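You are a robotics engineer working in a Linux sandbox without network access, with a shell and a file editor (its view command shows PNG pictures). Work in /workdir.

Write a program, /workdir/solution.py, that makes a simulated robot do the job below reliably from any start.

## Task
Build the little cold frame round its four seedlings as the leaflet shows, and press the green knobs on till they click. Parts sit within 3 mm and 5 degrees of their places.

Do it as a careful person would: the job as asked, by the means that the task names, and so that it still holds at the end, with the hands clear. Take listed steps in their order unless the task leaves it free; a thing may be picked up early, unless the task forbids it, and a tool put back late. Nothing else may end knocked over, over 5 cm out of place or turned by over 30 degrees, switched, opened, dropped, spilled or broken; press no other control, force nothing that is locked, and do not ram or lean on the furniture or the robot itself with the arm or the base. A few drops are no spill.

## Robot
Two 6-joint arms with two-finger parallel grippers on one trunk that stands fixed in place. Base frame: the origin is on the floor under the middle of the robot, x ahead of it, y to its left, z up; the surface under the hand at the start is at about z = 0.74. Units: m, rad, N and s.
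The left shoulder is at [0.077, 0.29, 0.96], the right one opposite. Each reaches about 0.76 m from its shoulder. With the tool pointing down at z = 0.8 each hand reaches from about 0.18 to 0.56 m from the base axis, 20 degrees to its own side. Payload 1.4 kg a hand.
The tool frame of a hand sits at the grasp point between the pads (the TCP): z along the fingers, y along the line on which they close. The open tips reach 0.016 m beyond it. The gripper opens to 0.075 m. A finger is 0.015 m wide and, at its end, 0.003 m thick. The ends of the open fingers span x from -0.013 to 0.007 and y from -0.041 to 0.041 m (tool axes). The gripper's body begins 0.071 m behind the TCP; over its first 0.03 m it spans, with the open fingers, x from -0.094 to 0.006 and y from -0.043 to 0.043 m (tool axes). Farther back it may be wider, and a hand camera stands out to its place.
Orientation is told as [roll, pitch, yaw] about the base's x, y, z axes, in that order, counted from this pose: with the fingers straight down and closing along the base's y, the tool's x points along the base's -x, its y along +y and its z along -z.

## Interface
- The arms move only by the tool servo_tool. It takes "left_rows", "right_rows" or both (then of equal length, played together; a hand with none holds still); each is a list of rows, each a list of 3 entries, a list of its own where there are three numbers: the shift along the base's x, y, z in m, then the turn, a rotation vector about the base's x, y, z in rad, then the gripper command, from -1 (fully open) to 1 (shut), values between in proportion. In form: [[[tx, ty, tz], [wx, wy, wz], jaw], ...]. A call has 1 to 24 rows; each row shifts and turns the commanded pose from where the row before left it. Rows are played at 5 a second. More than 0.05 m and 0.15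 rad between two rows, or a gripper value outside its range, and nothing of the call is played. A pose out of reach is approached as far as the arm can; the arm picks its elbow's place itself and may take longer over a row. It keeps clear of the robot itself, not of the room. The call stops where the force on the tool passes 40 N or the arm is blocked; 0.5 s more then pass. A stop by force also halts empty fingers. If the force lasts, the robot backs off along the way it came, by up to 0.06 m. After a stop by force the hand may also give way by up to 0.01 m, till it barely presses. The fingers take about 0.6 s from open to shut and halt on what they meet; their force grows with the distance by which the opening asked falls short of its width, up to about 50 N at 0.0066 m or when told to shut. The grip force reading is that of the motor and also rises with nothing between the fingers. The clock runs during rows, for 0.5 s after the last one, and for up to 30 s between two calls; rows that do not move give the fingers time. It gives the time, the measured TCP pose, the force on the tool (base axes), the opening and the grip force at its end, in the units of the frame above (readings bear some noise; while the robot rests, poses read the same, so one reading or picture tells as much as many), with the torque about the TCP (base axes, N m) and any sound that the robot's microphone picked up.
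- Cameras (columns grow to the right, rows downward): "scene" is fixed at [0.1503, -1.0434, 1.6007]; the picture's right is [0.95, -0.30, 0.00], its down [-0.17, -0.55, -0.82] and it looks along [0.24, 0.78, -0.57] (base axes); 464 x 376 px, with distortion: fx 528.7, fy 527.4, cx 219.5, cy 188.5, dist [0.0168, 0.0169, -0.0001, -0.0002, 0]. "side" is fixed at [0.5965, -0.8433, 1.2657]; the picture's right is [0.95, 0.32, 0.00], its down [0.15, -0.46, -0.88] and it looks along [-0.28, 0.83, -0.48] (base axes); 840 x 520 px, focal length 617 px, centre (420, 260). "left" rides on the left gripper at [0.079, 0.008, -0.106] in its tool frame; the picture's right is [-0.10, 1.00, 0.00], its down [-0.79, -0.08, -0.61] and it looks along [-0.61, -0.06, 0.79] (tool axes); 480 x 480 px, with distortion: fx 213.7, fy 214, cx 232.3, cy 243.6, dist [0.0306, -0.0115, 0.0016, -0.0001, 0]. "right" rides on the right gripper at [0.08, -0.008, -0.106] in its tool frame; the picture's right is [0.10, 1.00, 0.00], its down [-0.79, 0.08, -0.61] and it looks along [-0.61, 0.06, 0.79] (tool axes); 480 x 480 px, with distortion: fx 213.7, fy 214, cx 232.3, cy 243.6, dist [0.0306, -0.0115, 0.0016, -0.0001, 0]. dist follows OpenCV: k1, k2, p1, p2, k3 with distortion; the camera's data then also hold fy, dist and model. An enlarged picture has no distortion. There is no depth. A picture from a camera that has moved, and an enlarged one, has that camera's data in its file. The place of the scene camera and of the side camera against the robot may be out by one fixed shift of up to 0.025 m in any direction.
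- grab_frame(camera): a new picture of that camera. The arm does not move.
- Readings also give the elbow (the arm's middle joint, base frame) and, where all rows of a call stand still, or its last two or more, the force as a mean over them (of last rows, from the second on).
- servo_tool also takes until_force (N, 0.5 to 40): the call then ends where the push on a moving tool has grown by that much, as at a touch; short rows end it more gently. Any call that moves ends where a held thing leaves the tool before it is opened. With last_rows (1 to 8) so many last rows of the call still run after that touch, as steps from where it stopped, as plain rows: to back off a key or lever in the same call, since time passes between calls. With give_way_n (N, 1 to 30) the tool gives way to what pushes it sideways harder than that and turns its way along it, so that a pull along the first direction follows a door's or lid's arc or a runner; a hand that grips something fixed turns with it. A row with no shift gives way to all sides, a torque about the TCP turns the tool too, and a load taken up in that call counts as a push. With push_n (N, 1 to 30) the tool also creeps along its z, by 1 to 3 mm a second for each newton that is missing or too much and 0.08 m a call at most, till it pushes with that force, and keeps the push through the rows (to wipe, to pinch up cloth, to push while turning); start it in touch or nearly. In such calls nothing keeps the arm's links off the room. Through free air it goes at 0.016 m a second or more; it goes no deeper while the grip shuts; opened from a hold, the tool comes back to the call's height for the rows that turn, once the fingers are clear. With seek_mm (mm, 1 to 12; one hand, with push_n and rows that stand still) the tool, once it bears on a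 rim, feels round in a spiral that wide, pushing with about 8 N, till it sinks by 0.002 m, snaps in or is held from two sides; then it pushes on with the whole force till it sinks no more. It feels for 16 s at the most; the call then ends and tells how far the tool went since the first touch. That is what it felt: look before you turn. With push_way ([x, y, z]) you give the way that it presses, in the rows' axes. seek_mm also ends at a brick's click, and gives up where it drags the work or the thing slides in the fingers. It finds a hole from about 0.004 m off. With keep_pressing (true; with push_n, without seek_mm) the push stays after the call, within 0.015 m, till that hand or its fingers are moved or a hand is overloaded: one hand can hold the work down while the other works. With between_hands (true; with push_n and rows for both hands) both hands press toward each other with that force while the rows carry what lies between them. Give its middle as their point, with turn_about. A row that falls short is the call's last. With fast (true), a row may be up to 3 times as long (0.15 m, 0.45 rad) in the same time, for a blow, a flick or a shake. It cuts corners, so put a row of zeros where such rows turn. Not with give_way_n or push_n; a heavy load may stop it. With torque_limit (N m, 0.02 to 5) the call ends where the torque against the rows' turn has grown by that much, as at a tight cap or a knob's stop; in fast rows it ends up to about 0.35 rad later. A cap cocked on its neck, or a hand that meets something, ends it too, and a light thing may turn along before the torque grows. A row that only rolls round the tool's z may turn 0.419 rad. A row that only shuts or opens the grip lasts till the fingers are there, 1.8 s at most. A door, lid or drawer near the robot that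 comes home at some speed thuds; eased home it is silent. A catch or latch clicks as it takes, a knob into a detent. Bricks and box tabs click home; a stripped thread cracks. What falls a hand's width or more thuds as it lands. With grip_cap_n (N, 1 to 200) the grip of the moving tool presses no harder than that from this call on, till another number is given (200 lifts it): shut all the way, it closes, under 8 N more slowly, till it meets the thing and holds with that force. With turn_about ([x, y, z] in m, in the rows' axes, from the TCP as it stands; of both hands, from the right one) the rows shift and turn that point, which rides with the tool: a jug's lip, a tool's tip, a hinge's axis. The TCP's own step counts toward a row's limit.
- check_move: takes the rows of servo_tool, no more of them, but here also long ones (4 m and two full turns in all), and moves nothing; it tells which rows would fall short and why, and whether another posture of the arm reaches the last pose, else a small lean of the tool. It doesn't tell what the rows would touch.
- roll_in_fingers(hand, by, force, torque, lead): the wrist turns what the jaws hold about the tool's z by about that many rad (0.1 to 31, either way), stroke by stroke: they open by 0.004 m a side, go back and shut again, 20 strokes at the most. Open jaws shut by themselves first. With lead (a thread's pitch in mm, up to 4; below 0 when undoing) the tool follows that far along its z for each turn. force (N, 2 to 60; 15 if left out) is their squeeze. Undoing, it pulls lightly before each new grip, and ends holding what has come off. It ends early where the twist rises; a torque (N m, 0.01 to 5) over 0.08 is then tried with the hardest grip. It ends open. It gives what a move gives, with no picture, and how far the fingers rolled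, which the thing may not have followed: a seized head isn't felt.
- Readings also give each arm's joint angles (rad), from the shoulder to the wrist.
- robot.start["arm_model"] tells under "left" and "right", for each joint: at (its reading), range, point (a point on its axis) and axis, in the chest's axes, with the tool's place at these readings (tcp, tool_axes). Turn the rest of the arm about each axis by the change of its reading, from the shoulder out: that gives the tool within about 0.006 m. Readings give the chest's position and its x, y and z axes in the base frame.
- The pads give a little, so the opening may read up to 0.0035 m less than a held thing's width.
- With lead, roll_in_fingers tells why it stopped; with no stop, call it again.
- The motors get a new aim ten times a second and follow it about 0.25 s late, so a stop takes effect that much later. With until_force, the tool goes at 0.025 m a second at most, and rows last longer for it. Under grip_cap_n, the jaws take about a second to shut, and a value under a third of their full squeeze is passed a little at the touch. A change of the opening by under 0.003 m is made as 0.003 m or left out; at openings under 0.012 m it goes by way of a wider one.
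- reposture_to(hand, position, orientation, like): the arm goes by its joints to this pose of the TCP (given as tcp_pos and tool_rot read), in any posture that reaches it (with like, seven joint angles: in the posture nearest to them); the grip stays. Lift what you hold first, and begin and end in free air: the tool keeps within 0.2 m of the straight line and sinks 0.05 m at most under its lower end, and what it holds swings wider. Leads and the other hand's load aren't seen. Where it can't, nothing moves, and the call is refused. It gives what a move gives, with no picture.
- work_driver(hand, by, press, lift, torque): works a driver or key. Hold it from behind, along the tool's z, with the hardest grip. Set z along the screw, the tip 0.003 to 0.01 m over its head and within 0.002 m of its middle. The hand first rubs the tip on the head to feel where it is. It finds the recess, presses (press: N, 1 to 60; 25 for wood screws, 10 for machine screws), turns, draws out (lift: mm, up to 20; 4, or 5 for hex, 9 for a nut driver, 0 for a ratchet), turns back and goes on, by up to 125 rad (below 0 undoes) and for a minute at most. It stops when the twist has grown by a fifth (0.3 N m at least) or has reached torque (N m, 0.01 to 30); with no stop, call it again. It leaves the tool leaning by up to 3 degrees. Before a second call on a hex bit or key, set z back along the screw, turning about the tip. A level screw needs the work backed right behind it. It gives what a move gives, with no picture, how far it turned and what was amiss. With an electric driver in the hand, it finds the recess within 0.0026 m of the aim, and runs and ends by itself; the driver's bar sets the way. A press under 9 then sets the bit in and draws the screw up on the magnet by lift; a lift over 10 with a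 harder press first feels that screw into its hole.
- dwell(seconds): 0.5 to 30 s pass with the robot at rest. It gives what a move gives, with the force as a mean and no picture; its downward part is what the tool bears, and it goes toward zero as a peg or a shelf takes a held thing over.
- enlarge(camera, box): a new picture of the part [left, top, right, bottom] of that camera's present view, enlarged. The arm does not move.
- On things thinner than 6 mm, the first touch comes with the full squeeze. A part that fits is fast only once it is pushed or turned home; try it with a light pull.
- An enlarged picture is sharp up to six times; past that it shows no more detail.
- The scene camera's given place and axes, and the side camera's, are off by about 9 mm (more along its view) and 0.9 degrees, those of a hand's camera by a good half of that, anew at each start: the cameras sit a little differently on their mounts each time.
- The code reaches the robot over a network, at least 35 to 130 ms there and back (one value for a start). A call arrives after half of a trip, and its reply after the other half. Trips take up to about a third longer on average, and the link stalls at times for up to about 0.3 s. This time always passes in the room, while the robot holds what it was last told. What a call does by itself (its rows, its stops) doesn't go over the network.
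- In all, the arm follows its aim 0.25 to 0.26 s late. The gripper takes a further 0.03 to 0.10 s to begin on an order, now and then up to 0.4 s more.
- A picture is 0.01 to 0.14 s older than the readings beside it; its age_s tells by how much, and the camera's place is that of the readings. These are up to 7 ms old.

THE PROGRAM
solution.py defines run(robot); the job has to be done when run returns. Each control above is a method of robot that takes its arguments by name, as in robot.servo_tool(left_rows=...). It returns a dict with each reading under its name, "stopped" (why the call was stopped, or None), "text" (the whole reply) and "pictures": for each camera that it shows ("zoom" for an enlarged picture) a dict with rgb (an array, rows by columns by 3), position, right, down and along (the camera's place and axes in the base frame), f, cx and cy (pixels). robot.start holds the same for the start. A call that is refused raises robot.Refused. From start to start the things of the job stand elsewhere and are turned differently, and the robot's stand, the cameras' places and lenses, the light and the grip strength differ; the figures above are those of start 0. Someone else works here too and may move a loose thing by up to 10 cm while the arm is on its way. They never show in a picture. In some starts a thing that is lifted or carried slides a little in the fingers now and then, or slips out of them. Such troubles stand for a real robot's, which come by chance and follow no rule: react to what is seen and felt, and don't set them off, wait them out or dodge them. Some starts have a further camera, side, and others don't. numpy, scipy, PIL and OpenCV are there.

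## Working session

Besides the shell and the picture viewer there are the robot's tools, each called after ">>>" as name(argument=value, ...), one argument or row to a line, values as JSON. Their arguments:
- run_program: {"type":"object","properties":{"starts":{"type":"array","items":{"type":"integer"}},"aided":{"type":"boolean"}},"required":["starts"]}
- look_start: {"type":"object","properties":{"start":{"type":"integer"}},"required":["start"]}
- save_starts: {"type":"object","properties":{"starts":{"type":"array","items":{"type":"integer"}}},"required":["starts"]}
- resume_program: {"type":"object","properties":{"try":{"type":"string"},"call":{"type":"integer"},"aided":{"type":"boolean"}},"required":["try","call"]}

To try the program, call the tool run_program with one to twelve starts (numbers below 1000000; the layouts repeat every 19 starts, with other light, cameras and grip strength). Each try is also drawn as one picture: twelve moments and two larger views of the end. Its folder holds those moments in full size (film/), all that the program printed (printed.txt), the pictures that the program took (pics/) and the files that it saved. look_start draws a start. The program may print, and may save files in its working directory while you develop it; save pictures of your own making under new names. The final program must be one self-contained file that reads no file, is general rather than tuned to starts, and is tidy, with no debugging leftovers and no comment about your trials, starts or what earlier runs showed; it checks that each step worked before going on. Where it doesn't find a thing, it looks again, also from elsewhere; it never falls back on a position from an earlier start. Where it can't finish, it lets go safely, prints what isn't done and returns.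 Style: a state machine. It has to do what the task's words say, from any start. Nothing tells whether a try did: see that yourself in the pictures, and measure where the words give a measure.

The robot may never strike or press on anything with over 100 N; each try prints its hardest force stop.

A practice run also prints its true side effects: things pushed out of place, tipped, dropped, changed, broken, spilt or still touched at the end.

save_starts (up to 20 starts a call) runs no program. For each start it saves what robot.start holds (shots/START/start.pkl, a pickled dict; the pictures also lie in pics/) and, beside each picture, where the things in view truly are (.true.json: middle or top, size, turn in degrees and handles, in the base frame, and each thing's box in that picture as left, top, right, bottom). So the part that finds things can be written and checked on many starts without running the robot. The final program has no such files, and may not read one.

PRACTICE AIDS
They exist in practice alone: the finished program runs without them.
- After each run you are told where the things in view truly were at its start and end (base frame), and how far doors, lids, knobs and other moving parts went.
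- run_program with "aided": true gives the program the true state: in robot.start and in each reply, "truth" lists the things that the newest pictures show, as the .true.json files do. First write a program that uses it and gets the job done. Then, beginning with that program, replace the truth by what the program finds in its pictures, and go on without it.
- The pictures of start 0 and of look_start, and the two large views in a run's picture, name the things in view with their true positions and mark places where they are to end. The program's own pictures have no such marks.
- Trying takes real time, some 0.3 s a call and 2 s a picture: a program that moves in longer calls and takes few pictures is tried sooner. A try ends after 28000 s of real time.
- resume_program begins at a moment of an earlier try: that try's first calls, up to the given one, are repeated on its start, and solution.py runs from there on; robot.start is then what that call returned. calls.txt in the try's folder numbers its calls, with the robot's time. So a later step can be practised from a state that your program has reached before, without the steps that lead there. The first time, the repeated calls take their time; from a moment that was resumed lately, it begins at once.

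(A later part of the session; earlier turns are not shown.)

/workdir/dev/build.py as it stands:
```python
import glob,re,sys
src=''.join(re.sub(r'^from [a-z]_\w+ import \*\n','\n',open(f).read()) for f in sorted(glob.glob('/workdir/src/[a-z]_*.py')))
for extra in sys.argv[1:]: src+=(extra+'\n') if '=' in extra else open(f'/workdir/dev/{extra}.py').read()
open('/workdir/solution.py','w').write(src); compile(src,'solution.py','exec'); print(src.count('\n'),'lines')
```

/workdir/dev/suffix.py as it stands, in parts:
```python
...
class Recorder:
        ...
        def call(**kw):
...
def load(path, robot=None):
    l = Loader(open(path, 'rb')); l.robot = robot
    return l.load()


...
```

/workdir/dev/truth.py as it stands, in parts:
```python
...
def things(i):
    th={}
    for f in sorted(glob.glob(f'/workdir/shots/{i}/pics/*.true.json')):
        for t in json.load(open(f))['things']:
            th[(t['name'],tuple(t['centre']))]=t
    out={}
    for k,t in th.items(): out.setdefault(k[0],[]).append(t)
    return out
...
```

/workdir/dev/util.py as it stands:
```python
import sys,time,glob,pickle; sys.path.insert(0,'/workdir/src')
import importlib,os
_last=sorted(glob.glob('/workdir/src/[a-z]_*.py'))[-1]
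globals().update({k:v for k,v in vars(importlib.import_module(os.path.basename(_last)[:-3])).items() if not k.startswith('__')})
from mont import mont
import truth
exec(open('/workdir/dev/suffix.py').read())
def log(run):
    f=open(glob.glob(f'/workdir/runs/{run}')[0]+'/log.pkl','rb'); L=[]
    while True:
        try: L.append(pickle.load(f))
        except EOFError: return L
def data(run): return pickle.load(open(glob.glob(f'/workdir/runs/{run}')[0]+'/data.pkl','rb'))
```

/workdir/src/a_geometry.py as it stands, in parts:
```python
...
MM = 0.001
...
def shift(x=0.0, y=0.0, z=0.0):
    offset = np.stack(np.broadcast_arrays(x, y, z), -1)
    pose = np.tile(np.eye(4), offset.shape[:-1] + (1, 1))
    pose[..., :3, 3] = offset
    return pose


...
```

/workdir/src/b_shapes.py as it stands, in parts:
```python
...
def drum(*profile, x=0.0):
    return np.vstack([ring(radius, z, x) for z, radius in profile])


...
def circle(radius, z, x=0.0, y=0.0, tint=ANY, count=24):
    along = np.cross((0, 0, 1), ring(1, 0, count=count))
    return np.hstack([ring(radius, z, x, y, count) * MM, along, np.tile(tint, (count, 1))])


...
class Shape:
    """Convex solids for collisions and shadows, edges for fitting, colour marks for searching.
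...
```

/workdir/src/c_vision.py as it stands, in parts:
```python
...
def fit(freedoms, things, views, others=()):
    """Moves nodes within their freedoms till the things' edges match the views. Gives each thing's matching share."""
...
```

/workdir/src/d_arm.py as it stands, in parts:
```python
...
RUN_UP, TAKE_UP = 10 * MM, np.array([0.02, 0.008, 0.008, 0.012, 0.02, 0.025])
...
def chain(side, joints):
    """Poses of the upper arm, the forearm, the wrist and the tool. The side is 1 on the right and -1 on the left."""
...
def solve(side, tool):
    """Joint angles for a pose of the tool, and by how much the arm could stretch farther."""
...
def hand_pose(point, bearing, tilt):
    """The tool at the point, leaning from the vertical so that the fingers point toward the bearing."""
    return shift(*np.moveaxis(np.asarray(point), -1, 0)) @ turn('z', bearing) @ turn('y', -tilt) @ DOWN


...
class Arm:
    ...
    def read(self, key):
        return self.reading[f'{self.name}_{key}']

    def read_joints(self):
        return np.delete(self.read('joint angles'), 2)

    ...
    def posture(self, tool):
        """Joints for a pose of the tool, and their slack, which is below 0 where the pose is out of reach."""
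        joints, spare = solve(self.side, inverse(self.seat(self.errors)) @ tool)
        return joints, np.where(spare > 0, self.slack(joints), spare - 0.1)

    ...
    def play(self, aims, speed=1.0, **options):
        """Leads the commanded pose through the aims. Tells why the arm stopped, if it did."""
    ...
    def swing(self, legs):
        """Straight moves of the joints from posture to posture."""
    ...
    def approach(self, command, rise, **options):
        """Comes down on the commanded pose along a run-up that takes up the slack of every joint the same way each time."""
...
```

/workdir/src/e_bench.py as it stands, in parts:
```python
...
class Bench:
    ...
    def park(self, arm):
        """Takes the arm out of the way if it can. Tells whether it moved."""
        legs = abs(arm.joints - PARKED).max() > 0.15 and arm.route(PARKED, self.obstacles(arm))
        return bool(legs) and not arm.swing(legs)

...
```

```bash
cd /workdir/runs/011_start2; cut -c1-170 trace.txt | tail -n +151; cat printed.txt | head; cd /workdir/dev; cat mont.py truth.py; python -c "
import truth
for k,v in truth.things(2).items(): print(k,[ (d['centre'],d.get('size')) for d in v][:2])"
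```

```text
 190  302.2 STATE verify
 192  302.2   fit 64 measure pot [0.8  0.92] hand 0.9/0.2 hand 0.6/0.1 base 0.7/0.1 pot 2.6/0.3
 192  302.2       off [ 0.03 -1.52  0.66] [-0.06 -0.01 -0.39] miss 1.5
 192  302.2 STATE choose
 192  302.2 STATE grasp right post [ 496.58 -117.01  761.93] tilt 30
 195  308.1   fit 65 grasp post [0.75] post 2.5/0.4 hand 1.1/0.3
 196  312.2     r 4 rows {'until_force': 12} z 834.8 F [0.6, -0.1, 0.8] w 37.5 g 0.1  
 197  312.2   fit 66 grasp post [0.9] post 0.3/0.2 hand 0.7/0.3
 198  315.1     r 4 rows {'until_force': 12} z 837.6 F [1.4, 0.0, 1.2] w 37.5 g 0.0  
 199  315.1   fit 67 grasp post [0.89] post 0.2/0.3 hand 0.6/0.3
 200  316.2     r 1 rows {'grip_cap_n': 200} z 836.5 F [1.0, -0.2, 1.0] w 21.2 g 56.5  
 201  317.4 STATE carry
 202  317.4   fit 68 carry post [0.85] post 2.0/1.1
 206  325.5 STATE insert
 208  325.5   fit 69 measure post [0.86 0.98] hand 2.5/0.2 hand 0.6/0.1 base 0.7/0.2 post 0.2/0.1
 208  325.5       off [-3.3  -2.48 56.39] [-0.4   0.5   0.21] miss 4.3
 209  329.1     r 5 rows {'until_force': 10} z 860.9 F [0.5, 2.3, 0.4] w 21.2 g 57.2  
 211  329.1   fit 70 measure post [0.85 0.96] hand 2.4/0.1 hand 0.7/0.1 base 0.4/0.0 post 0.1/0.2
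 211  329.1       off [-0.47  0.54 21.96] [ 0.15 -0.57  0.06] miss 0.7
 212  334.1     r 6 rows {'until_force': 10} z 857.8 F [0.9, 0.6, -0.6] w 21.2 g 57.2  
 214  334.1   fit 71 measure post [0.86 0.96] hand 2.2/0.1 hand 0.3/0.0 base 0.2/0.0 post 0.1/0.0
 214  334.1       off [ 3.3   1.11 19.53] [0.01 0.31 0.06] miss 3.4
 215  339.1     r 6 rows {'until_force': 10} z 856.6 F [1.5, 2.0, -1.0] w 21.2 g 57.3  
 217  339.1   fit 72 measure post [0.84 0.95] hand 2.5/0.2 hand 0.3/0.0 base 0.3/0.0 post 0.1/0.0
 217  339.1       off [-2.12  0.59 17.95] [-0.28 -0.01 -0.06] miss 2.2
 218  344.2     r 6 rows {'until_force': 10} z 856.0 F [1.3, 1.8, -1.1] w 21.2 g 56.6  
 220  344.2   fit 73 measure post [0.83 0.95] hand 2.7/0.2 hand 0.1/0.0 base 0.1/0.0 post 0.1/0.1
 220  344.2       off [ 0.51 -0.63 17.06] [ 0.05 -0.02  0.1 ] miss 0.8
 221  345.8     r 1 rows {'until_force': 7} z 838.7 F [0.4, 0.3, 0.3] w 21.2 g 57.2  
 222  346.9     r 1 rows {'until_force': 7} z 838.2 F [-3.0, -3.2, -1.2] w 21.2 g 57.0 stopped in row 1 (right hand): the force on the tool changed by as much as  
 223  347.9     r 1 rows {'until_force': 7} z 838.4 F [-2.1, -2.4, -1.3] w 21.2 g 57.3 stopped in row 1 (right hand): the force on the tool changed by as much as  
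 225  347.9   fit 74 measure post [0.87 0.97] hand 1.7/0.2 hand 1.2/0.1 base 1.1/0.1 post 0.4/0.2
 225  347.9       off [0.4  0.26 1.04] [-0.11 -0.14  0.22] miss 0.5
 227  350.3 STATE verify
 229  350.3   fit 75 measure post [0.86 0.99] hand 0.5/0.2 hand 0.6/0.1 base 0.6/0.0 post 2.1/0.3
 229  350.3       off [0.37 0.18 0.6 ] [-0.06 -0.12  0.33] miss 0.5
 229  350.3 STATE choose
 229  350.3 STATE grasp right post [ 495.72 -173.28  762.57] tilt 10
 232  355.9   fit 76 grasp post [0.86] post 2.0/0.3 hand 1.0/0.2
 233  360.1     r 4 rows {'until_force': 12} z 838.4 F [-0.4, 0.2, 0.2] w 38.2 g 0.1  
 234  360.1   fit 77 grasp post [0.81] post 0.3/0.9 hand 0.8/0.6
 235  362.8     r 4 rows {'until_force': 12} z 834.9 F [-2.3, 0.5, 0.3] w 38.2 g 0.1  
 236  362.8   fit 78 grasp post [0.82] post 1.1/0.7 hand 1.0/0.4
 237  365.7     r 4 rows {'until_force': 12} z 839.1 F [-1.0, -0.5, 1.1] w 38.2 g 0.0  
 238  365.7   fit 79 grasp post [0.83] post 0.2/0.6 hand 1.1/0.7
 239  368.5     r 4 rows {'until_force': 12} z 837.4 F [0.3, -0.7, 1.1] w 38.2 g 0.0  
 240  369.4     r 1 rows {'grip_cap_n': 200} z 836.4 F [-1.5, -0.6, 0.6] w 21.2 g 57.2  
 241  370.6 STATE carry
 242  370.6   fit 80 carry post [0.83] post 0.7/0.6
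 245  377.5 STATE insert
 247  377.5   fit 81 measure post [0.8  0.96 0.59] hand 0.5/0.1 hand 0.8/0.3 base 0.4/0.2 post 0.2/0.1
 247  377.5       off [-2.27 -0.3  62.16] [ 0.39 -0.04  0.05] miss 2.3
 248  381.2     r 4 rows {'until_force': 10} z 857.8 F [-0.2, -0.7, 0.6] w 21.2 g 56.8  
 250  381.2   fit 82 measure post [0.86 0.98 0.  ] hand 0.6/0.3 hand 0.9/0.1 base 0.5/0.1 post 0.1/0.0
 250  381.2       off [ 0.45  1.33 19.75] [-0.05  0.07 -0.04] miss 1.4
 251  386.4     r 6 rows {'until_force': 10} z 856.6 F [-0.1, 0.0, 0.3] w 21.2 g 57.2  
 253  386.4   fit 83 measure post [0.85 0.98 0.  ] hand 0.8/0.2 hand 0.4/0.1 base 0.2/0.0 post 0.1/0.0
 253  386.4       off [ 0.3   0.72 18.92] [-0.17 -0.15 -0.17] miss 0.8
 254  388.4     r 1 rows {'until_force': 7} z 838.1 F [-1.1, -0.6, -0.3] w 21.2 g 56.4 stopped in row 1 (right hand): the force on the tool changed by as much as  
 256  388.4   fit 84 measure post [0.89 0.98 0.  ] hand 0.9/0.3 hand 0.9/0.1 base 0.5/0.0 post 0.2/0.1
 256  388.4       off [-0.2   0.09  0.57] [-0.07 -0.26 -0.19] miss 0.2
 258  390.8 STATE verify
 260  390.8   fit 85 measure post [0.86 0.97 0.  ] hand 0.8/0.1 hand 1.7/0.2 base 1.7/0.2 post 2.2/0.4
 260  390.8       off [-0.21  0.08  0.61] [ 0.01 -0.06  0.08] miss 0.2
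 260  390.8 STATE choose
 260  390.8 STATE grasp right post [ 494.88 -285.6   761.9 ] tilt 20
 263  396.2   fit 86 grasp post [0.86] post 2.0/0.0 hand 1.6/0.2
 264  400.4     r 4 rows {'until_force': 12} z 838.3 F [-0.5, 0.4, 0.5] w 38.2 g 0.2  
 265  400.4   fit 87 grasp post [0.8] post 0.7/0.8 hand 0.8/0.3
 266  403.2     r 4 rows {'until_force': 12} z 837.6 F [-1.2, 0.2, 1.0] w 38.2 g 0.0  
 267  403.2   fit 88 grasp post [0.78] post 0.5/0.4 hand 0.7/0.2
 268  404.3     r 1 rows {'grip_cap_n': 200} z 836.8 F [-1.8, -0.9, 0.1] w 21.2 g 57.0  
 269  405.4 STATE carry
 270  405.4   fit 89 carry post [0.83] post 1.6/1.1
 273  414.2 STATE insert
 275  414.2   fit 90 measure post [0.82 0.95 0.81 0.57] hand 0.7/0.1 hand 1.5/0.2 base 0.8/0.0 post 0.6/0.4
 275  414.2       off [ 1.18 -0.18 63.65] [0.94 0.19 0.11] miss 1.1
 276  417.9     r 4 rows {'until_force': 10} z 853.4 F [-0.4, 1.6, 0.6] w 21.2 g 57.3  
 278  417.9   fit 91 measure post [0.84 0.96 0.83 0.2 ] hand 0.2/0.1 hand 0.2/0.0 base 0.1/0.1 post 0.1/0.1
 278  417.9       off [-2.99  2.01 16.76] [-0.28  0.03  0.14] miss 3.6
 279  423.5     r 6 rows {'until_force': 10} z 853.9 F [-0.4, -0.3, 0.7] w 21.2 g 57.1  
 281  423.5   fit 92 measure post [0.83 0.96 0.8  0.26] hand 0.5/0.2 hand 0.2/0.0 base 0.2/0.0 post 0.1/0.1
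 281  423.5       off [ 2.38  0.07 17.12] [ 0.34  0.26 -0.03] miss 2.3
 282  429.1     r 6 rows {'until_force': 10} z 855.1 F [0.5, -0.4, 0.7] w 21.2 g 57.0  
 284  429.1   fit 93 measure post [0.82 0.97 0.82 0.19] hand 0.3/0.3 hand 0.1/0.1 base 0.2/0.1 post 0.0/0.0
 284  429.1       off [-2.27 -0.96 18.54] [-0.27 -0.09 -0.23] miss 2.5
 285  434.6     r 6 rows {'until_force': 10} z 856.1 F [0.1, 0.2, 0.8] w 21.2 g 56.6  
 287  434.6   fit 94 measure post [0.83 0.96 0.81 0.2 ] hand 0.3/0.2 hand 0.2/0.0 base 0.2/0.0 post 0.1/0.1
 287  434.6       off [ 0.3  -0.78 19.48] [-0.26 -0.03  0.16] miss 0.9
 288  436.3     r 1 rows {'until_force': 7} z 836.7 F [-0.5, -1.4, 5.3] w 21.2 g 57.3  
 290  436.3   fit 95 measure post [0.86 0.95 0.84 0.2 ] hand 0.2/0.2 hand 0.1/0.1 base 0.2/0.1 post 0.3/0.3
 290  436.3       off [0.19 0.06 0.81] [-0.11 -0.    0.12] miss 0.2
 292  438.7 STATE verify
 294  438.7   fit 96 measure post [0.86 0.95 0.84 0.43] hand 0.5/0.2 hand 0.3/0.1 base 0.3/0.0 post 1.7/0.4
 294  438.7       off [0.21 0.1  0.58] [ 0.09 -0.11  0.03] miss 0.3
 294  438.7 STATE choose
 294  438.7 STATE grasp right post [ 495.28 -229.19  762.28] tilt 20
 297  444.6   fit 97 grasp post [0.82] post 2.6/0.6 hand 1.2/0.2
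 298  448.8     r 4 rows {'until_force': 12} z 840.1 F [-0.1, -0.2, 0.6] w 38.2 g 0.0  
 299  448.8   fit 98 grasp post [0.86] post 1.5/0.5 hand 0.8/0.4
 300  451.5     r 4 rows {'until_force': 12} z 835.7 F [0.7, -0.5, 1.4] w 38.2 g 0.0  
 301  451.5   fit 99 grasp post [0.84] post 0.5/0.3 hand 0.2/0.5
 302  452.6     r 1 rows {'grip_cap_n': 200} z 834.9 F [-0.7, 0.1, 0.4] w 21.2 g 57.0  
 303  453.8 STATE carry
 304  453.8   fit 100 carry post [0.82] post 1.0/1.2
 308  464.4 STATE insert
 310  464.4   fit 101 measure post [0.82 0.95 0.   0.   0.7 ] hand 1.6/0.3 hand 1.3/0.2 base 0.6/0.2 post 0.2/0.3
 310  464.4       off [-1.92 -4.15 56.96] [0.75 0.27 0.32] miss 4.5
 311  468.6     r 5 rows {'until_force': 10} z 860.5 F [-1.6, 0.4, 0.5] w 21.2 g 56.5  
 313  468.6   fit 102 measure post [0.79 0.92 0.   0.   0.72] hand 1.2/0.4 hand 0.5/0.0 base 0.5/0.0 post 0.4/0.1
 313  468.6       off [ 1.42  4.17 22.51] [0.13 0.11 0.26] miss 4.5
 314  474.0     r 6 rows {'until_force': 10} z 859.1 F [0.0, -0.5, 0.9] w 21.2 g 56.6  
 316  474.0   fit 103 measure post [0.81 0.92 0.   0.   0.73] hand 0.9/0.3 hand 0.3/0.1 base 0.5/0.0 post 0.4/0.2
 316  474.0       off [-0.53 -1.08 21.14] [-0.27 -0.35 -0.21] miss 1.3
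 317  479.4     r 6 rows {'until_force': 10} z 854.0 F [1.2, 0.8, -0.1] w 21.2 g 57.0  
 319  479.4   fit 104 measure post [0.83 0.93 0.   0.   0.69] hand 1.3/0.3 hand 0.1/0.0 base 0.3/0.0 post 0.5/0.1
 319  479.4       off [-0.82 -0.92 15.96] [-0.01  0.01  0.18] miss 1.3
 320  485.1     r 6 rows {'until_force': 10} z 855.2 F [0.2, 0.3, 0.5] w 21.2 g 56.4  
 322  485.1   fit 105 measure post [0.82 0.92 0.   0.   0.71] hand 0.9/0.6 hand 0.2/0.0 base 0.2/0.1 post 0.3/0.1
 322  485.1       off [-0.08  0.15 17.58] [ 0.11  0.08 -0.1 ] miss 0.2
 323  487.1     r 1 rows {'until_force': 7} z 838.3 F [-0.4, -0.3, 1.1] w 21.2 g 57.0 stopped in row 1 (right hand): the force on the tool changed by as much as  
 324  487.9     r 1 rows {'until_force': 7} z 837.8 F [-1.0, -1.8, 2.3] w 21.2 g 56.8  
 326  487.9   fit 106 measure post [0.8  0.91 0.   0.   0.66] hand 0.7/0.4 hand 0.3/0.1 base 0.6/0.1 post 0.2/0.2
 326  487.9       off [0.15 0.08 0.52] [-0.41 -0.23 -0.24] miss 0.2
 328  490.3 STATE verify
 330  490.3   fit 107 measure post [0.78 0.93 0.   0.   0.7 ] hand 1.5/0.3 hand 0.6/0.1 base 0.6/0.0 post 2.4/0.9
 330  490.3       off [0.11 0.32 0.52] [ 0.04 -0.05 -0.14] miss 0.4
 330  490.3 STATE choose
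done {'pot': 4, 'post': 4, 'short pane': 0, 'long pane': 0, 'frame': 0, 'knob': 0, 'lid': 0} real 588 cpu 34
import sys,pickle,cv2,numpy as np,glob
def mont(ims,cols=3,size=620,out='/workdir/view/a.png',labels=None):
    cells=[]
    for k,im in enumerate(ims):
        s=size/max(im.shape[:2]); r=cv2.resize(im,None,fx=s,fy=s,interpolation=cv2.INTER_CUBIC if s>1 else cv2.INTER_AREA)
        c=np.zeros((size,size,3),np.uint8); c[:r.shape[0],:r.shape[1]]=r[:size,:size]
        if labels: cv2.putText(c,str(labels[k]),(4,16),0,0.55,(255,0,255),2)
        cells.append(c)
    while len(cells)%cols: cells.append(cells[0]*0)
    cv2.imwrite(out,np.vstack([np.hstack(cells[i:i+cols]) for i in range(0,len(cells),cols)])[:,:,::-1])
def load(run): return pickle.load(open(glob.glob(f'/workdir/runs/{run}*')[0]+'/log.pkl','rb'))
if __name__=='__main__':
    L=load(sys.argv[1]); idx=eval(sys.argv[2]) if len(sys.argv)>2 else range(len(L))
    mont([L[i]['pic']['rgb'] for i in idx],int(sys.argv[3]) if len(sys.argv)>3 else 3,int(sys.argv[4]) if len(sys.argv)>4 else 620,sys.argv[5] if len(sys.argv)>5 else '/workdir/view/a.png',labels=[f"{i} {L[i]['tag']}" for i in idx])
import json,glob,pickle,numpy as np
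def things(i):
    th={}
    for f in sorted(glob.glob(f'/workdir/shots/{i}/pics/*.true.json')):
        for t in json.load(open(f))['things']:
            th[(t['name'],tuple(t['centre']))]=t
    out={}
    for k,t in th.items(): out.setdefault(k[0],[]).append(t)
    return out
def start(i): return pickle.load(open(f'/workdir/shots/{i}/start.pkl','rb'))
frame base [([0.355, 0.015, 0.751], [0.23, 0.17, 0.022])]
potted seedling [([0.616, -0.165, 0.776], [0.046, 0.046, 0.072]), ([0.415, -0.152, 0.776], [0.046, 0.046, 0.072])]
corner post [([0.496, -0.118, 0.814], [0.022, 0.022, 0.134]), ([0.495, -0.174, 0.814], [0.022, 0.022, 0.134])]
short pane [([0.426, 0.301, 0.791], [0.117, 0.004, 0.091]), ([0.465, 0.312, 0.791], [0.117, 0.004, 0.091])]
long pane [([0.503, 0.324, 0.791], [0.177, 0.004, 0.091]), ([0.541, 0.335, 0.791], [0.177, 0.004, 0.091])]
top frame [([0.275, 0.298, 0.748], [0.22, 0.16, 0.016])]
frame lid [([0.277, -0.185, 0.755], [0.071, 0.102, 0.031]), ([0.283, -0.312, 0.755], [0.071, 0.102, 0.031])]
```

```bash
cd /workdir/runs/011_start2/fits; python -c "
import cv2,numpy as np
ims=[cv2.imread('%04d.jpg'%k) for k in (32,34,53)]
cv2.imwrite('/workdir/view/a.png',np.vstack(ims))"
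```

```text
(no output)
```

View /workdir/view/a.png

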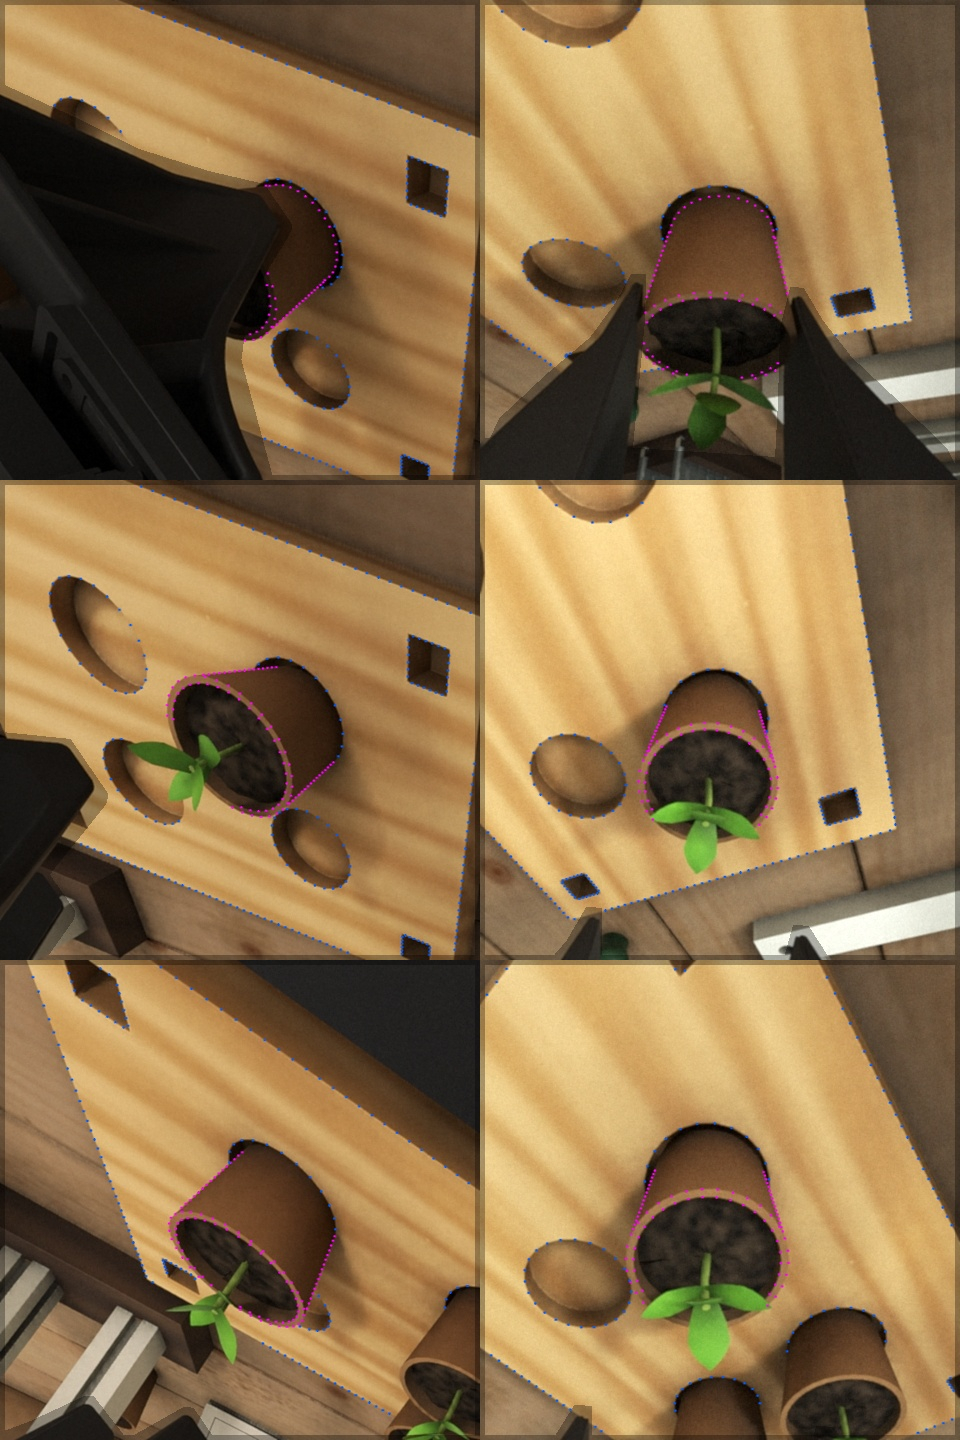

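```bash
cd /workdir/runs/011_start2; sed -n 278,290p calls.txt | cut -c1-600; ls pics | head -5; ls pics | wc -l
```

```text
278 418.1 s enlarge
279 423.5 s servo_tool
280 423.6 s enlarge
281 423.7 s enlarge
282 429.1 s servo_tool
283 429.1 s enlarge
284 429.2 s enlarge
285 434.6 s servo_tool
286 434.6 s enlarge
287 434.7 s enlarge
288 436.3 s servo_tool
289 436.4 s enlarge
290 436.5 s enlarge
000_left.json
000_left.png
000_right.json
000_right.png
000_scene.json
332
```

```bash
cd /workdir/dev; cat > x_rep.py <<'EOF'

import pickle
def run(robot):
    np.set_printoptions(precision=1, suppress=True, linewidth=190)
    b = Bench(robot); b.things = []
    arm = b.arms[1]; b.park(b.arms[0]); rnd = np.random.default_rng(1); LOG = []
    for tool in (hand_pose([0.36, -0.02, 0.93], 0.9, 0.3), hand_pose([0.42, -0.10, 0.93], -0.3, 0.4)):
        arm.swing([arm.posture(shift(z=0.05) @ tool)[0]])
        for name, speed, take, rise, opts, dwell in (('slow', .6, 1, .03, dict(until_force=10), 0), ('0.6', .6, 1, .03, {}, 0), ('0.25', .25, 1, .03, {}, 0), ('0.25 dwell', .25, 1, .03, {}, 1),
                                            ('0.12', .12, 1, .03, {}, 1), ('0.25 take2', .25, 2, .03, {}, 1), ('direct', .25, 2, .03, {}, 2)):
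            errs = []
            for k in range(7):
                command = shift(*rnd.uniform(-.003, .003, 3)) @ tool
                high = shift(z=rise) @ command
                start, end = solve(arm.side, np.stack([shift(z=RUN_UP) @ high, command]))[0]
                run_up = chain(arm.side, start - np.where(end - start > -0.003, 1, -1) * TAKE_UP * take)[3]
                aims = [shift(z=rise) @ arm.command, run_up] + [run_up] * bool(dwell) * 2 + ([high, command] if dwell < 2 else [command])
                arm.play(aims, speed, **opts)
                got = chain(arm.side, arm.read_joints())[3]
                errs.append(np.r_[(arm.read_joints() - end) * 1000, (np.array(arm.read('tcp_pos')) - command[:3, 3]) * 1000])
            errs = np.array(errs); LOG.append((name, errs))
            print(name.ljust(11), errs.mean(0), errs.std(0), arm.reading['clock'])
        print((end - start) * 1000)
    pickle.dump(LOG, open('data.pkl', 'wb'))
EOF
python build.py x_rep
```

```text
1596 lines
```

>>> run_program(
  starts=[2],
)

```text
start 2: the program ran to its end; ended at 322 s after 101 calls; force stops 0; side effects: none; picture: runs/012_start2/film.png
truly, at the start (base frame, m): frame base middle [0.355, 0.015, 0.751], turned -91.0 degrees; potted seedling middle [0.616, -0.165, 0.776], turned 34.0 degrees; potted seedling middle [0.415, -0.152, 0.776], turned 13.0 degrees; potted seedling middle [0.361, -0.423, 0.776], turned 114.0 degrees; potted seedling middle [0.385, -0.286, 0.776], turned -63.0 degrees; corner post middle [0.496, -0.118, 0.814], turned 179.0 degrees; corner post middle [0.495, -0.174, 0.814], turned 89.0 degrees; corner post middle [0.494, -0.23, 0.814], turned 179.0 degrees; corner post middle [0.494, -0.286,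 0.814], turned 89.0 degrees; short pane middle [0.426, 0.301, 0.791], turned -73.0 degrees; short pane middle [0.465, 0.312, 0.791], turned -73.0 degrees; long pane middle [0.503, 0.324, 0.791], turned -73.0 degrees; long pane middle [0.541, 0.335, 0.791], turned -73.0 degrees; top frame middle [0.275, 0.298, 0.748], turned -89.0 degrees; frame lid middle [0.277, -0.185, 0.755], turned -91.0 degrees; frame lid middle [0.283, -0.312, 0.755], turned -97.0 degrees
truly, at the end (base frame, m): frame base middle [0.355, 0.015, 0.751], turned -91.0 degrees; potted seedling middle [0.616, -0.165, 0.776], turned 34.0 degrees; potted seedling middle [0.415, -0.152, 0.776], turned 13.0 degrees; potted seedling middle [0.361, -0.423, 0.776], turned 114.0 degrees; potted seedling middle [0.385, -0.286, 0.776], turned -63.0 degrees; corner post middle [0.496, -0.118, 0.814], turned 179.0 degrees; corner post middle [0.495, -0.174, 0.814], turned 89.0 degrees; corner post middle [0.494, -0.23, 0.814], turned 179.0 degrees; corner post middle [0.494, -0.286, 0.814], turned 89.0 degrees; short pane middle [0.426, 0.301, 0.791], turned -73.0 degrees; short pane middle [0.465, 0.312, 0.791], turned -73.0 degrees; long pane middle [0.503, 0.324, 0.791], turned -73.0 degrees; long pane middle [0.541, 0.335, 0.791], turned -73.0 degrees; top frame middle [0.275, 0.298, 0.748], turned -89.0 degrees; frame lid middle [0.277, -0.185, 0.755], turned -91.0 degrees; frame lid middle [0.283, -0.312, 0.755], turned -97.0 degrees
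slow        [ 0.5 -8.3  8.8  0.3 -3.8 -0.7 -2.2 -0.8  0.9] [2.3 2.9 7.6 5.3 2.3 2.6 1.  0.8 1. ] 35.7
0.6         [-1.5 -4.2  1.7  3.1 -6.7 -4.  -0.8 -0.6  0.9] [1.6 4.9 6.7 3.3 2.3 1.7 1.  0.8 0.9] 48.1
0.25        [-0.6 -4.2  0.6  4.4 -3.3 -2.8 -1.1 -0.7  1.3] [1.5 2.3 3.8 2.5 1.7 1.7 0.7 0.7 0.8] 66.2
0.25 dwell  [-1.5 -6.4 -0.3  6.4 -4.2 -4.2 -0.9 -1.   2.4] [1.  2.8 7.  6.4 1.5 1.2 0.5 0.4 1.2] 87.0
0.12        [-1.7 -7.2 -0.8  8.2 -5.4 -1.8 -1.2 -0.9  2.7] [1.7 4.  5.2 2.9 2.  1.7 0.5 0.7 0.6] 119.7
0.25 take2  [-1.5 -5.8 -3.4 11.  -6.4 -5.9 -1.2 -1.   3.1] [1.5 3.  4.4 2.9 2.1 3.1 0.9 0.8 1.1] 141.1
direct      [-2.3 -5.2 -5.8 13.3 -7.8 -8.1 -1.  -1.   3.3] [2.  2.6 4.5 5.  1.4 2.4 0.7 0.8 1. ] 162.3
[   0.     5.2  151.4 -156.6    0.     0. ]
slow        [-3.5 -8.2 -2.8 10.5 -9.2 -6.4 -1.5 -0.9  3.6] [1.8 2.1 5.  4.  1.7 3.1 0.5 0.6 0.7] 195.7
0.6         [-3.7 -7.2 -2.5  7.9 -9.2 -6.5 -1.2 -0.9  3. ] [2.7 2.3 3.6 3.2 2.6 3.1 0.9 0.5 0.7] 208.1
0.25        [-2.6 -7.4 -4.4 12.2 -8.4 -6.1 -1.6 -0.7  3.6] [1.7 4.7 7.9 4.3 1.1 3.6 1.  0.9 0.8] 226.1
0.25 dwell  [ -4.9 -10.6  -1.4  11.9  -9.2  -7.1  -1.7  -1.8   3.9] [1.9 1.1 4.8 4.4 0.5 1.8 0.4 0.6 1.2] 246.8
0.12        [-4.2 -9.2 -3.7  9.7 -9.2 -9.1 -1.1 -1.1  4. ] [1.5 3.1 3.3 1.4 1.4 3.3 0.6 0.8 0.7] 279.2
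0.25 take2  [ -4.2  -5.8 -10.1  14.8  -9.1 -10.1  -0.5  -0.9   4.4] [1.7 5.6 7.7 6.3 2.3 1.8 0.7 0.7 1.2] 300.2
direct      [-2.1 -2.9 -8.8 13.9 -7.9 -6.6 -1.1 -0.5  2.9] [1.9 3.3 3.5 3.5 1.9 3.8 0.7 0.7 1.2] 321.6
[   0.     6.3  150.1 -156.4    0.     0. ]
```

```bash
cd /workdir/dev; cat > x_rep.py <<'EOF'

import pickle
def run(robot):
    np.set_printoptions(precision=1, suppress=True, linewidth=190)
    b = Bench(robot); b.things = []
    arm = b.arms[1]; b.park(b.arms[0]); rnd = np.random.default_rng(1); LOG = []
    tool = hand_pose([0.36, -0.02, 0.93], 0.9, 0.3)
    arm.swing([arm.posture(shift(z=0.05) @ tool)[0]])
    def note(tag):
        LOG.append((tag, solve(arm.side, arm.command)[0], arm.read_joints(), np.array(arm.read('tcp_pos')), arm.command[:3, 3].copy(), np.array(arm.read('wrist_force'))))
    for k in range(8):
        arm.approach(tool, 0.03); note('same')
    for k in range(5):
        arm.approach(tool, 0.03, until_force=10); note('sameslow')
    q = solve(arm.side, tool)[0]
    for k in range(70):
        q = q + np.array([1, 1, 1.5, -2, 2, 2]) * 0.001 * (1 if k < 30 else -1)
        arm.play([chain(arm.side, q)[3]]); note('creep')
    for k in range(3):
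        arm.call('dwell', seconds=2); note('dwell')
    for k in range(8):
        command = shift(*rnd.uniform(-.003, .003, 3)) @ tool
        q = solve(arm.side, command)[0]
        aims = []
        for a in (0.024, -0.018, 0.014, -0.011, 0.008, -0.005, 0.0):
            aims += [chain(arm.side, q + a * np.array([1, 1, -1.3, 1.3, 1, 1]))[3]] * 2
        arm.play(aims); note('dither')
    pickle.dump(LOG, open('data.pkl', 'wb'))
EOF
python build.py x_rep
```

```text
1600 lines
```

>>> run_program(
  starts=[2],
)

```text
start 2: the program ran to its end; ended at 129 s after 96 calls; force stops 0; side effects: none; picture: runs/013_start2/film.png
truly, at the start (base frame, m): frame base middle [0.355, 0.015, 0.751], turned -91.0 degrees; potted seedling middle [0.616, -0.165, 0.776], turned 34.0 degrees; potted seedling middle [0.415, -0.152, 0.776], turned 13.0 degrees; potted seedling middle [0.361, -0.423, 0.776], turned 114.0 degrees; potted seedling middle [0.385, -0.286, 0.776], turned -63.0 degrees; corner post middle [0.496, -0.118, 0.814], turned 179.0 degrees; corner post middle [0.495, -0.174, 0.814], turned 89.0 degrees; corner post middle [0.494, -0.23, 0.814], turned 179.0 degrees; corner post middle [0.494, -0.286, 0.814], turned 89.0 degrees; short pane middle [0.426, 0.301, 0.791], turned -73.0 degrees; short pane middle [0.465, 0.312, 0.791], turned -73.0 degrees; long pane middle [0.503, 0.324, 0.791], turned -73.0 degrees; long pane middle [0.541, 0.335, 0.791], turned -73.0 degrees; top frame middle [0.275, 0.298, 0.748], turned -89.0 degrees; frame lid middle [0.277, -0.185, 0.755], turned -91.0 degrees; frame lid middle [0.283, -0.312, 0.755], turned -97.0 degrees
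truly, at the end (base frame, m): frame base middle [0.355, 0.015, 0.751], turned -91.0 degrees; potted seedling middle [0.616, -0.165, 0.776], turned 34.0 degrees; potted seedling middle [0.415, -0.152, 0.776], turned 13.0 degrees; potted seedling middle [0.361, -0.423, 0.776], turned 114.0 degrees; potted seedling middle [0.385, -0.286, 0.776], turned -63.0 degrees; corner post middle [0.496, -0.118, 0.814], turned 179.0 degrees; corner post middle [0.495, -0.174, 0.814], turned 89.0 degrees; corner post middle [0.494, -0.23, 0.814], turned 179.0 degrees; corner post middle [0.494, -0.286, 0.814], turned 89.0 degrees; short pane middle [0.426, 0.301, 0.791], turned -73.0 degrees; short pane middle [0.465, 0.312, 0.791], turned -73.0 degrees; long pane middle [0.503, 0.324, 0.791], turned -73.0 degrees; long pane middle [0.541, 0.335, 0.791], turned -73.0 degrees; top frame middle [0.275, 0.298, 0.748], turned -89.0 degrees; frame lid middle [0.277, -0.185, 0.755], turned -91.0 degrees; frame lid middle [0.283, -0.312, 0.755], turned -97.0 degrees
```

```bash
cd /workdir/dev; python - <<'EOF'
import pickle,numpy as np
np.set_printoptions(precision=1,suppress=True,linewidth=200)
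L=pickle.load(open('/workdir/runs/013_start2/data.pkl','rb'))
q0=L[0][1]
for t,c,r,p,cp,f in L:
    if t!='creep': print(t,(r-c)*1000,(p-cp)*1000)
    else: print(t,((c-q0)*1000)[[0,2]],(r-q0)*1000,(p-cp)*1000)
EOF
```

```text
same [ 3.7  1.3 -9.3 10.1  0.9  0. ] [-0.5  1.   1.8]
same [  3.7  -0.7 -13.3  14.1  -1.1   0. ] [-1.   1.3  3.5]
same [-4.3 -2.7 -6.3  8.1 -9.1 -3. ] [ 0.4 -0.7  2.4]
same [-3.3 -9.7 16.7 -6.9 -4.1 -5. ] [-1.5 -2.2 -0.5]
same [ 1.7 -9.7  4.7  3.1 -6.1 -3. ] [-2.9  0.1  2. ]
same [-3.3 -2.7 -0.3  2.1 -8.1 -7. ] [ 0.  -0.5  1.1]
same [ 0.7 -7.7  2.7  5.1 -6.1  0. ] [-2.1 -0.6  1.9]
same [-1.3 -5.7  2.7  2.1 -2.1 -3. ] [-0.9 -0.7  1.7]
sameslow [-1.3 -9.7  0.7  7.1 -6.1 -2. ] [-1.4 -1.2  3.1]
sameslow [-1.3 -7.7  9.7  0.1 -6.1 -2. ] [-1.9 -1.3  0.8]
sameslow [-3.3 -7.7  7.7 -1.9 -8.1 -9. ] [-1.2 -1.4  0.4]
sameslow [-1.3  4.3 -7.3  8.1 -6.1  0. ] [-0.4  0.5  0.1]
sameslow [-1.3 -2.7 -4.3  7.1 -4.1 -2. ] [ 0.  -0.3  2.4]
creep [1.  1.5] [ 0.7 -4.7  2.7  2.1 -4.1 -2. ] [-0.7 -0.3  1.7]
creep [2. 3.] [ 0.7 -2.7  2.7 -1.9 -4.1 -2. ] [-0.7 -0.3  1.7]
creep [3.  4.5] [ 1.7 -2.7  7.7 -6.9  0.9  2. ] [-0.6 -0.2  1.2]
creep [4. 6.] [  3.7  -2.7   9.7 -10.9   2.9   4. ] [-0.7  0.3  1.2]
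creep [5.  7.5] [  5.7  -0.7  14.7 -15.9   2.9   5. ] [-1.2  0.7  0.1]
creep [6. 9.] [  7.7   4.3  11.7 -13.9  11.9   7. ] [-0.4  0.1 -0.4]
creep [ 7.  10.5] [  7.7   4.3  11.7 -13.9  11.9   7. ] [-0.4  0.   0.4]
creep [ 8. 12.] [  7.7   4.3  16.7 -17.9  11.9   7. ] [-0.8 -0.2  0.2]
creep [ 9.  13.5] [  7.7   4.3  18.7 -17.9  11.9   7. ] [-0.8 -1.2  0.6]
creep [10. 15.] [  8.7   4.3  23.7 -20.9  16.9  11. ] [-1.  -1.2 -0.2]
creep [11.  16.5] [  8.7  11.3  19.7 -20.9  16.9  16. ] [-0.8 -0.9 -1.2]
creep [12. 18.] [ 10.7  11.3  21.7 -24.9  16.9  16. ] [-0.8 -0.7 -0.6]
creep [13.  19.5] [ 14.7  11.3  21.7 -25.9  23.9  23. ] [-1.3 -0.2  0.3]
creep [14. 21.] [ 12.7   9.3  25.7 -25.9  23.9  23. ] [-0.9 -0.7  0.1]
creep [15.  22.5] [ 12.7   9.3  30.7 -29.9  23.9  23. ] [-0.9 -1.6 -0.1]
creep [16. 24.] [ 14.7   9.3  30.7 -29.9  28.9  26. ] [-0.8 -2.2  0.4]
creep [17.  25.5] [ 14.7   9.3  30.7 -29.9  28.9  26. ] [-0.7 -2.2  1.2]
creep [18. 27.] [ 15.7   9.3  32.7 -32.9  28.9  28. ] [-1.1 -1.6  1.3]
creep [19.  28.5] [ 15.7  11.3  37.7 -36.9  33.9  30. ] [-1.2 -2.2  1. ]
creep [20. 30.] [ 15.7   9.3  40.7 -39.9  35.9  32. ] [-1.  -2.5  0.7]
creep [21.  31.5] [ 15.7   9.3  40.7 -39.9  35.9  32. ] [-0.9 -2.6  1.5]
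creep [22. 33.] [ 17.7   9.3  42.7 -43.9  35.9  32. ] [-1.3 -2.3  1.7]
creep [23.  34.5] [ 21.7  16.3  39.7 -41.9  44.9  39. ] [-0.8 -2.   0.8]
creep [24. 36.] [ 21.7  18.3  39.7 -43.9  44.9  42. ] [-0.4 -1.9  1.3]
creep [25.  37.5] [ 21.7  18.3  39.7 -43.9  44.9  42. ] [-0.7 -1.7  1.9]
creep [26. 39.] [ 21.7  18.3  46.7 -48.9  44.9  42. ] [-1.3 -2.6  1.3]
creep [27.  40.5] [ 22.7  18.3  46.7 -48.9  51.9  46. ] [-0.9 -2.6  1.8]
creep [28. 42.] [ 24.7  18.3  46.7 -48.9  51.9  47. ] [-1.4 -2.   2.5]
creep [29.  43.5] [ 26.7  20.3  49.7 -53.9  51.9  49. ] [-1.3 -1.3  2.1]
creep [30. 45.] [ 26.7  22.3  49.7 -55.9  51.9  49. ] [-1.  -1.2  1.9]
creep [29.  43.5] [ 26.7  22.3  46.7 -55.9  51.9  49. ] [-0.7 -0.5  1.9]
creep [28. 42.] [ 26.7  22.3  46.7 -55.9  51.9  49. ] [-0.8 -0.4  1.2]
creep [27.  40.5] [ 26.7  22.3  46.7 -55.9  51.9  49. ] [-0.7 -0.5  0.5]
creep [26. 39.] [ 24.7  22.3  42.7 -53.9  51.9  49. ] [ 0.2 -0.4  0.8]
creep [25.  37.5] [ 24.7  22.3  39.7 -50.9  51.9  49. ] [ 0.4 -0.6  0.8]
creep [24. 36.] [ 24.7  22.3  39.7 -50.9  49.9  49. ] [ 0.1 -0.3  0.1]
creep [23.  34.5] [ 24.7  20.3  39.7 -50.9  49.9  49. ] [-0.1 -0.1 -0.4]
creep [22. 33.] [ 24.7  20.3  39.7 -50.9  49.9  49. ] [-0.3  0.  -1.1]
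creep [21.  31.5] [ 21.7  22.3  30.7 -43.9  44.9  47. ] [0.7 0.4 0.3]
creep [20. 30.] [ 19.7  22.3  28.7 -39.9  44.9  47. ] [ 0.2 -0.  -0.3]
creep [19.  28.5] [ 19.7  20.3  32.7 -39.9  44.9  44. ] [-0.3 -0.8 -1.7]
creep [18. 27.] [ 19.7  20.3  32.7 -39.9  44.9  44. ] [-0.3 -0.6 -2.2]
creep [17.  25.5] [ 15.7  16.3  30.7 -39.9  33.9  37. ] [ 0.1 -0.5 -1.5]
creep [16. 24.] [ 17.7  16.3  30.7 -39.9  35.9  39. ] [-0.3 -0.2 -2.1]
creep [15.  22.5] [ 15.7  16.3  28.7 -38.9  33.9  37. ] [ 0.  -0.2 -2.4]
creep [14. 21.] [ 15.7  16.3  23.7 -32.9  33.9  37. ] [ 0.3  0.2 -1.9]
creep [13.  19.5] [ 14.7  16.3  19.7 -31.9  33.9  37. ] [ 0.9  0.7 -1.5]
creep [12. 18.] [ 14.7  16.3  18.7 -24.9  28.9  33. ] [-0.2  0.4 -1.8]
creep [11.  16.5] [ 12.7  16.3  14.7 -22.9  28.9  33. ] [ 0.2  0.6 -1.9]
creep [10. 15.] [ 12.7   6.3  23.7 -25.9  26.9  30. ] [-1.2 -0.6 -1.3]
creep [ 9.  13.5] [ 12.7   8.3  23.7 -24.9  26.9  30. ] [-1.1 -0.4 -1.9]
creep [ 8. 12.] [  8.7  11.3   6.7 -13.9  19.9  25. ] [ 0.5  1.2 -0.1]
creep [ 7.  10.5] [  8.7   9.3   9.7 -15.9  19.9  21. ] [ 0.2  0.3 -1.2]
creep [6. 9.] [  8.7   9.3   9.7 -15.9  19.9  21. ] [ 0.1  0.4 -2. ]
creep [5.  7.5] [  7.7   8.3   7.7 -11.9  16.9  18. ] [-0.1  0.1 -1.6]
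creep [4. 6.] [  3.7   8.3   6.7 -10.9  14.9  16. ] [ 0.4 -0.2 -1.7]
creep [3.  4.5] [  5.7   1.3  11.7 -10.9  14.9  14. ] [-0.9 -0.8 -1. ]
creep [2. 3.] [  5.7   1.3   9.7 -10.9  14.9  14. ] [-0.5 -0.7 -1.3]
creep [1.  1.5] [ 0.7  2.3 -4.3  0.1  7.9  7. ] [ 1.5 -0.3  0.6]
creep [0. 0.] [-1.3  2.3 -6.3  2.1  2.9  5. ] [1.2 0.2 0.5]
creep [-1.  -1.5] [-1.3  2.3 -6.3  2.1  2.9  5. ] [ 1.1  0.4 -0.4]
creep [-2. -3.] [-1.3  2.3 -7.3  5.1  2.9  5. ] [ 0.5  0.1 -0.7]
creep [-3.  -4.5] [-1.3  2.3 -9.3  7.1  2.9  5. ] [ 0.8  0.4 -0.8]
creep [-4. -6.] [ -4.3   1.3 -11.3  10.1  -6.1  -3. ] [ 0.9  0.3 -0.5]
creep [-5.  -7.5] [ -4.3  -0.7 -11.3  10.1  -8.1  -5. ] [ 0.7  0.2 -1. ]
creep [-6. -9.] [ -4.3  -2.7 -11.3  12.1  -8.1  -5. ] [ 0.2  0.4 -0.6]
creep [ -7.  -10.5] [ -4.3  -2.7 -13.3  12.1  -8.1  -5. ] [ 0.6  0.7 -0.9]
creep [ -8. -12.] [ -6.3  -2.7 -18.3  19.1 -13.1 -10. ] [ 0.3  0.5 -0.3]
creep [ -9.  -13.5] [ -8.3  -2.7 -18.3  22.1 -15.1 -12. ] [-0.   0.2 -1.1]
creep [-10. -15.] [-10.3 -12.7 -13.3  22.1 -16.1 -17. ] [-0.4 -0.8  0.4]
dwell [-0.3 -2.7  1.7  2.1  3.9  3. ] [-0.4 -0.8  0.3]
dwell [-0.3 -2.7  1.7  2.1  3.9  3. ] [-0.4 -0.8  0.3]
dwell [-0.3 -2.7  1.7  2.1  3.9  3. ] [-0.4 -0.8  0.3]
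dither [-1.1 -4.1  6.4 -5.9 -3.5 -4.5] [-0.3 -0.4 -0.4]
dither [ 0.3 -2.8 -0.7 -0.6  0.8  1.3] [ 0.3 -0.1  0.8]
dither [-0.  -2.9  1.   3.8 -2.9  1.1] [-1.  -0.7  0.7]
dither [-1.9 -3.4 -0.5  1.4 -3.3 -2.2] [ 0.6 -0.5  1.6]
dither [-3.2  0.1  1.2  2.1 -3.5  0.4] [-0.1 -0.9 -0.6]
dither [-4.8 -5.3  3.2 -1.9 -3.1 -3.6] [ 0.7 -1.1  0.9]
dither [-1.7 -2.   3.8  0.4 -2.2  1.6] [-0.5 -0.5 -0.4]
dither [ -1.4  -7.4   8.6 -11.    0.3   0. ] [ 0.6 -0.   0.9]
```

```bash
cd /workdir/dev; cat > m_pot.py <<'EOF'
from util import *
import c_vision
def loadfit(run,k):
    fr,th,vs,ot=load(f'/workdir/runs/{run}/fits/{k:04d}.pkl')
    for v in vs: v.rgb=v.picture['rgb'].astype(np.float32)
    return fr,th,vs,ot
if __name__=='__main__':
  for h in (42.5,44,45,46,47):
    row=[]
    for r0 in (16,16.5,17,17.5,18):
        sh=[]
        for k in (24,25,36,46,55,28,41,51,60):
            fr,th,vs,ot=loadfit('011_start2',k)
            old=th[0].shape
            th[0].shape=Shape([drum((0,r0),(h,23))],[circle(23,h,count=36),circle(r0,0,count=36)],cones=[(0,r0,h,23)],symmetry=0)
            th[0].offset=th[0].offset@shift(z=(42.5-h)*MM*(k in(28,41,51,60)))
            fit(fr,th,vs,ot); sh.append(fit(fr,th,vs,ot)[0])
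        row.append(np.mean(sh))
    print(h,np.array(row)*100)
EOF
python m_pot.py
```

```text
42.5 [46.02 55.31 60.01 58.85 51.65]
44 [50.95 62.82 71.65 62.69 52.75]
45 [51.85 65.29 73.61 61.86 52.03]
46 [54.32 62.29 66.35 56.41 51.87]
47 [54.4  64.4  64.84 54.54 50.56]
```

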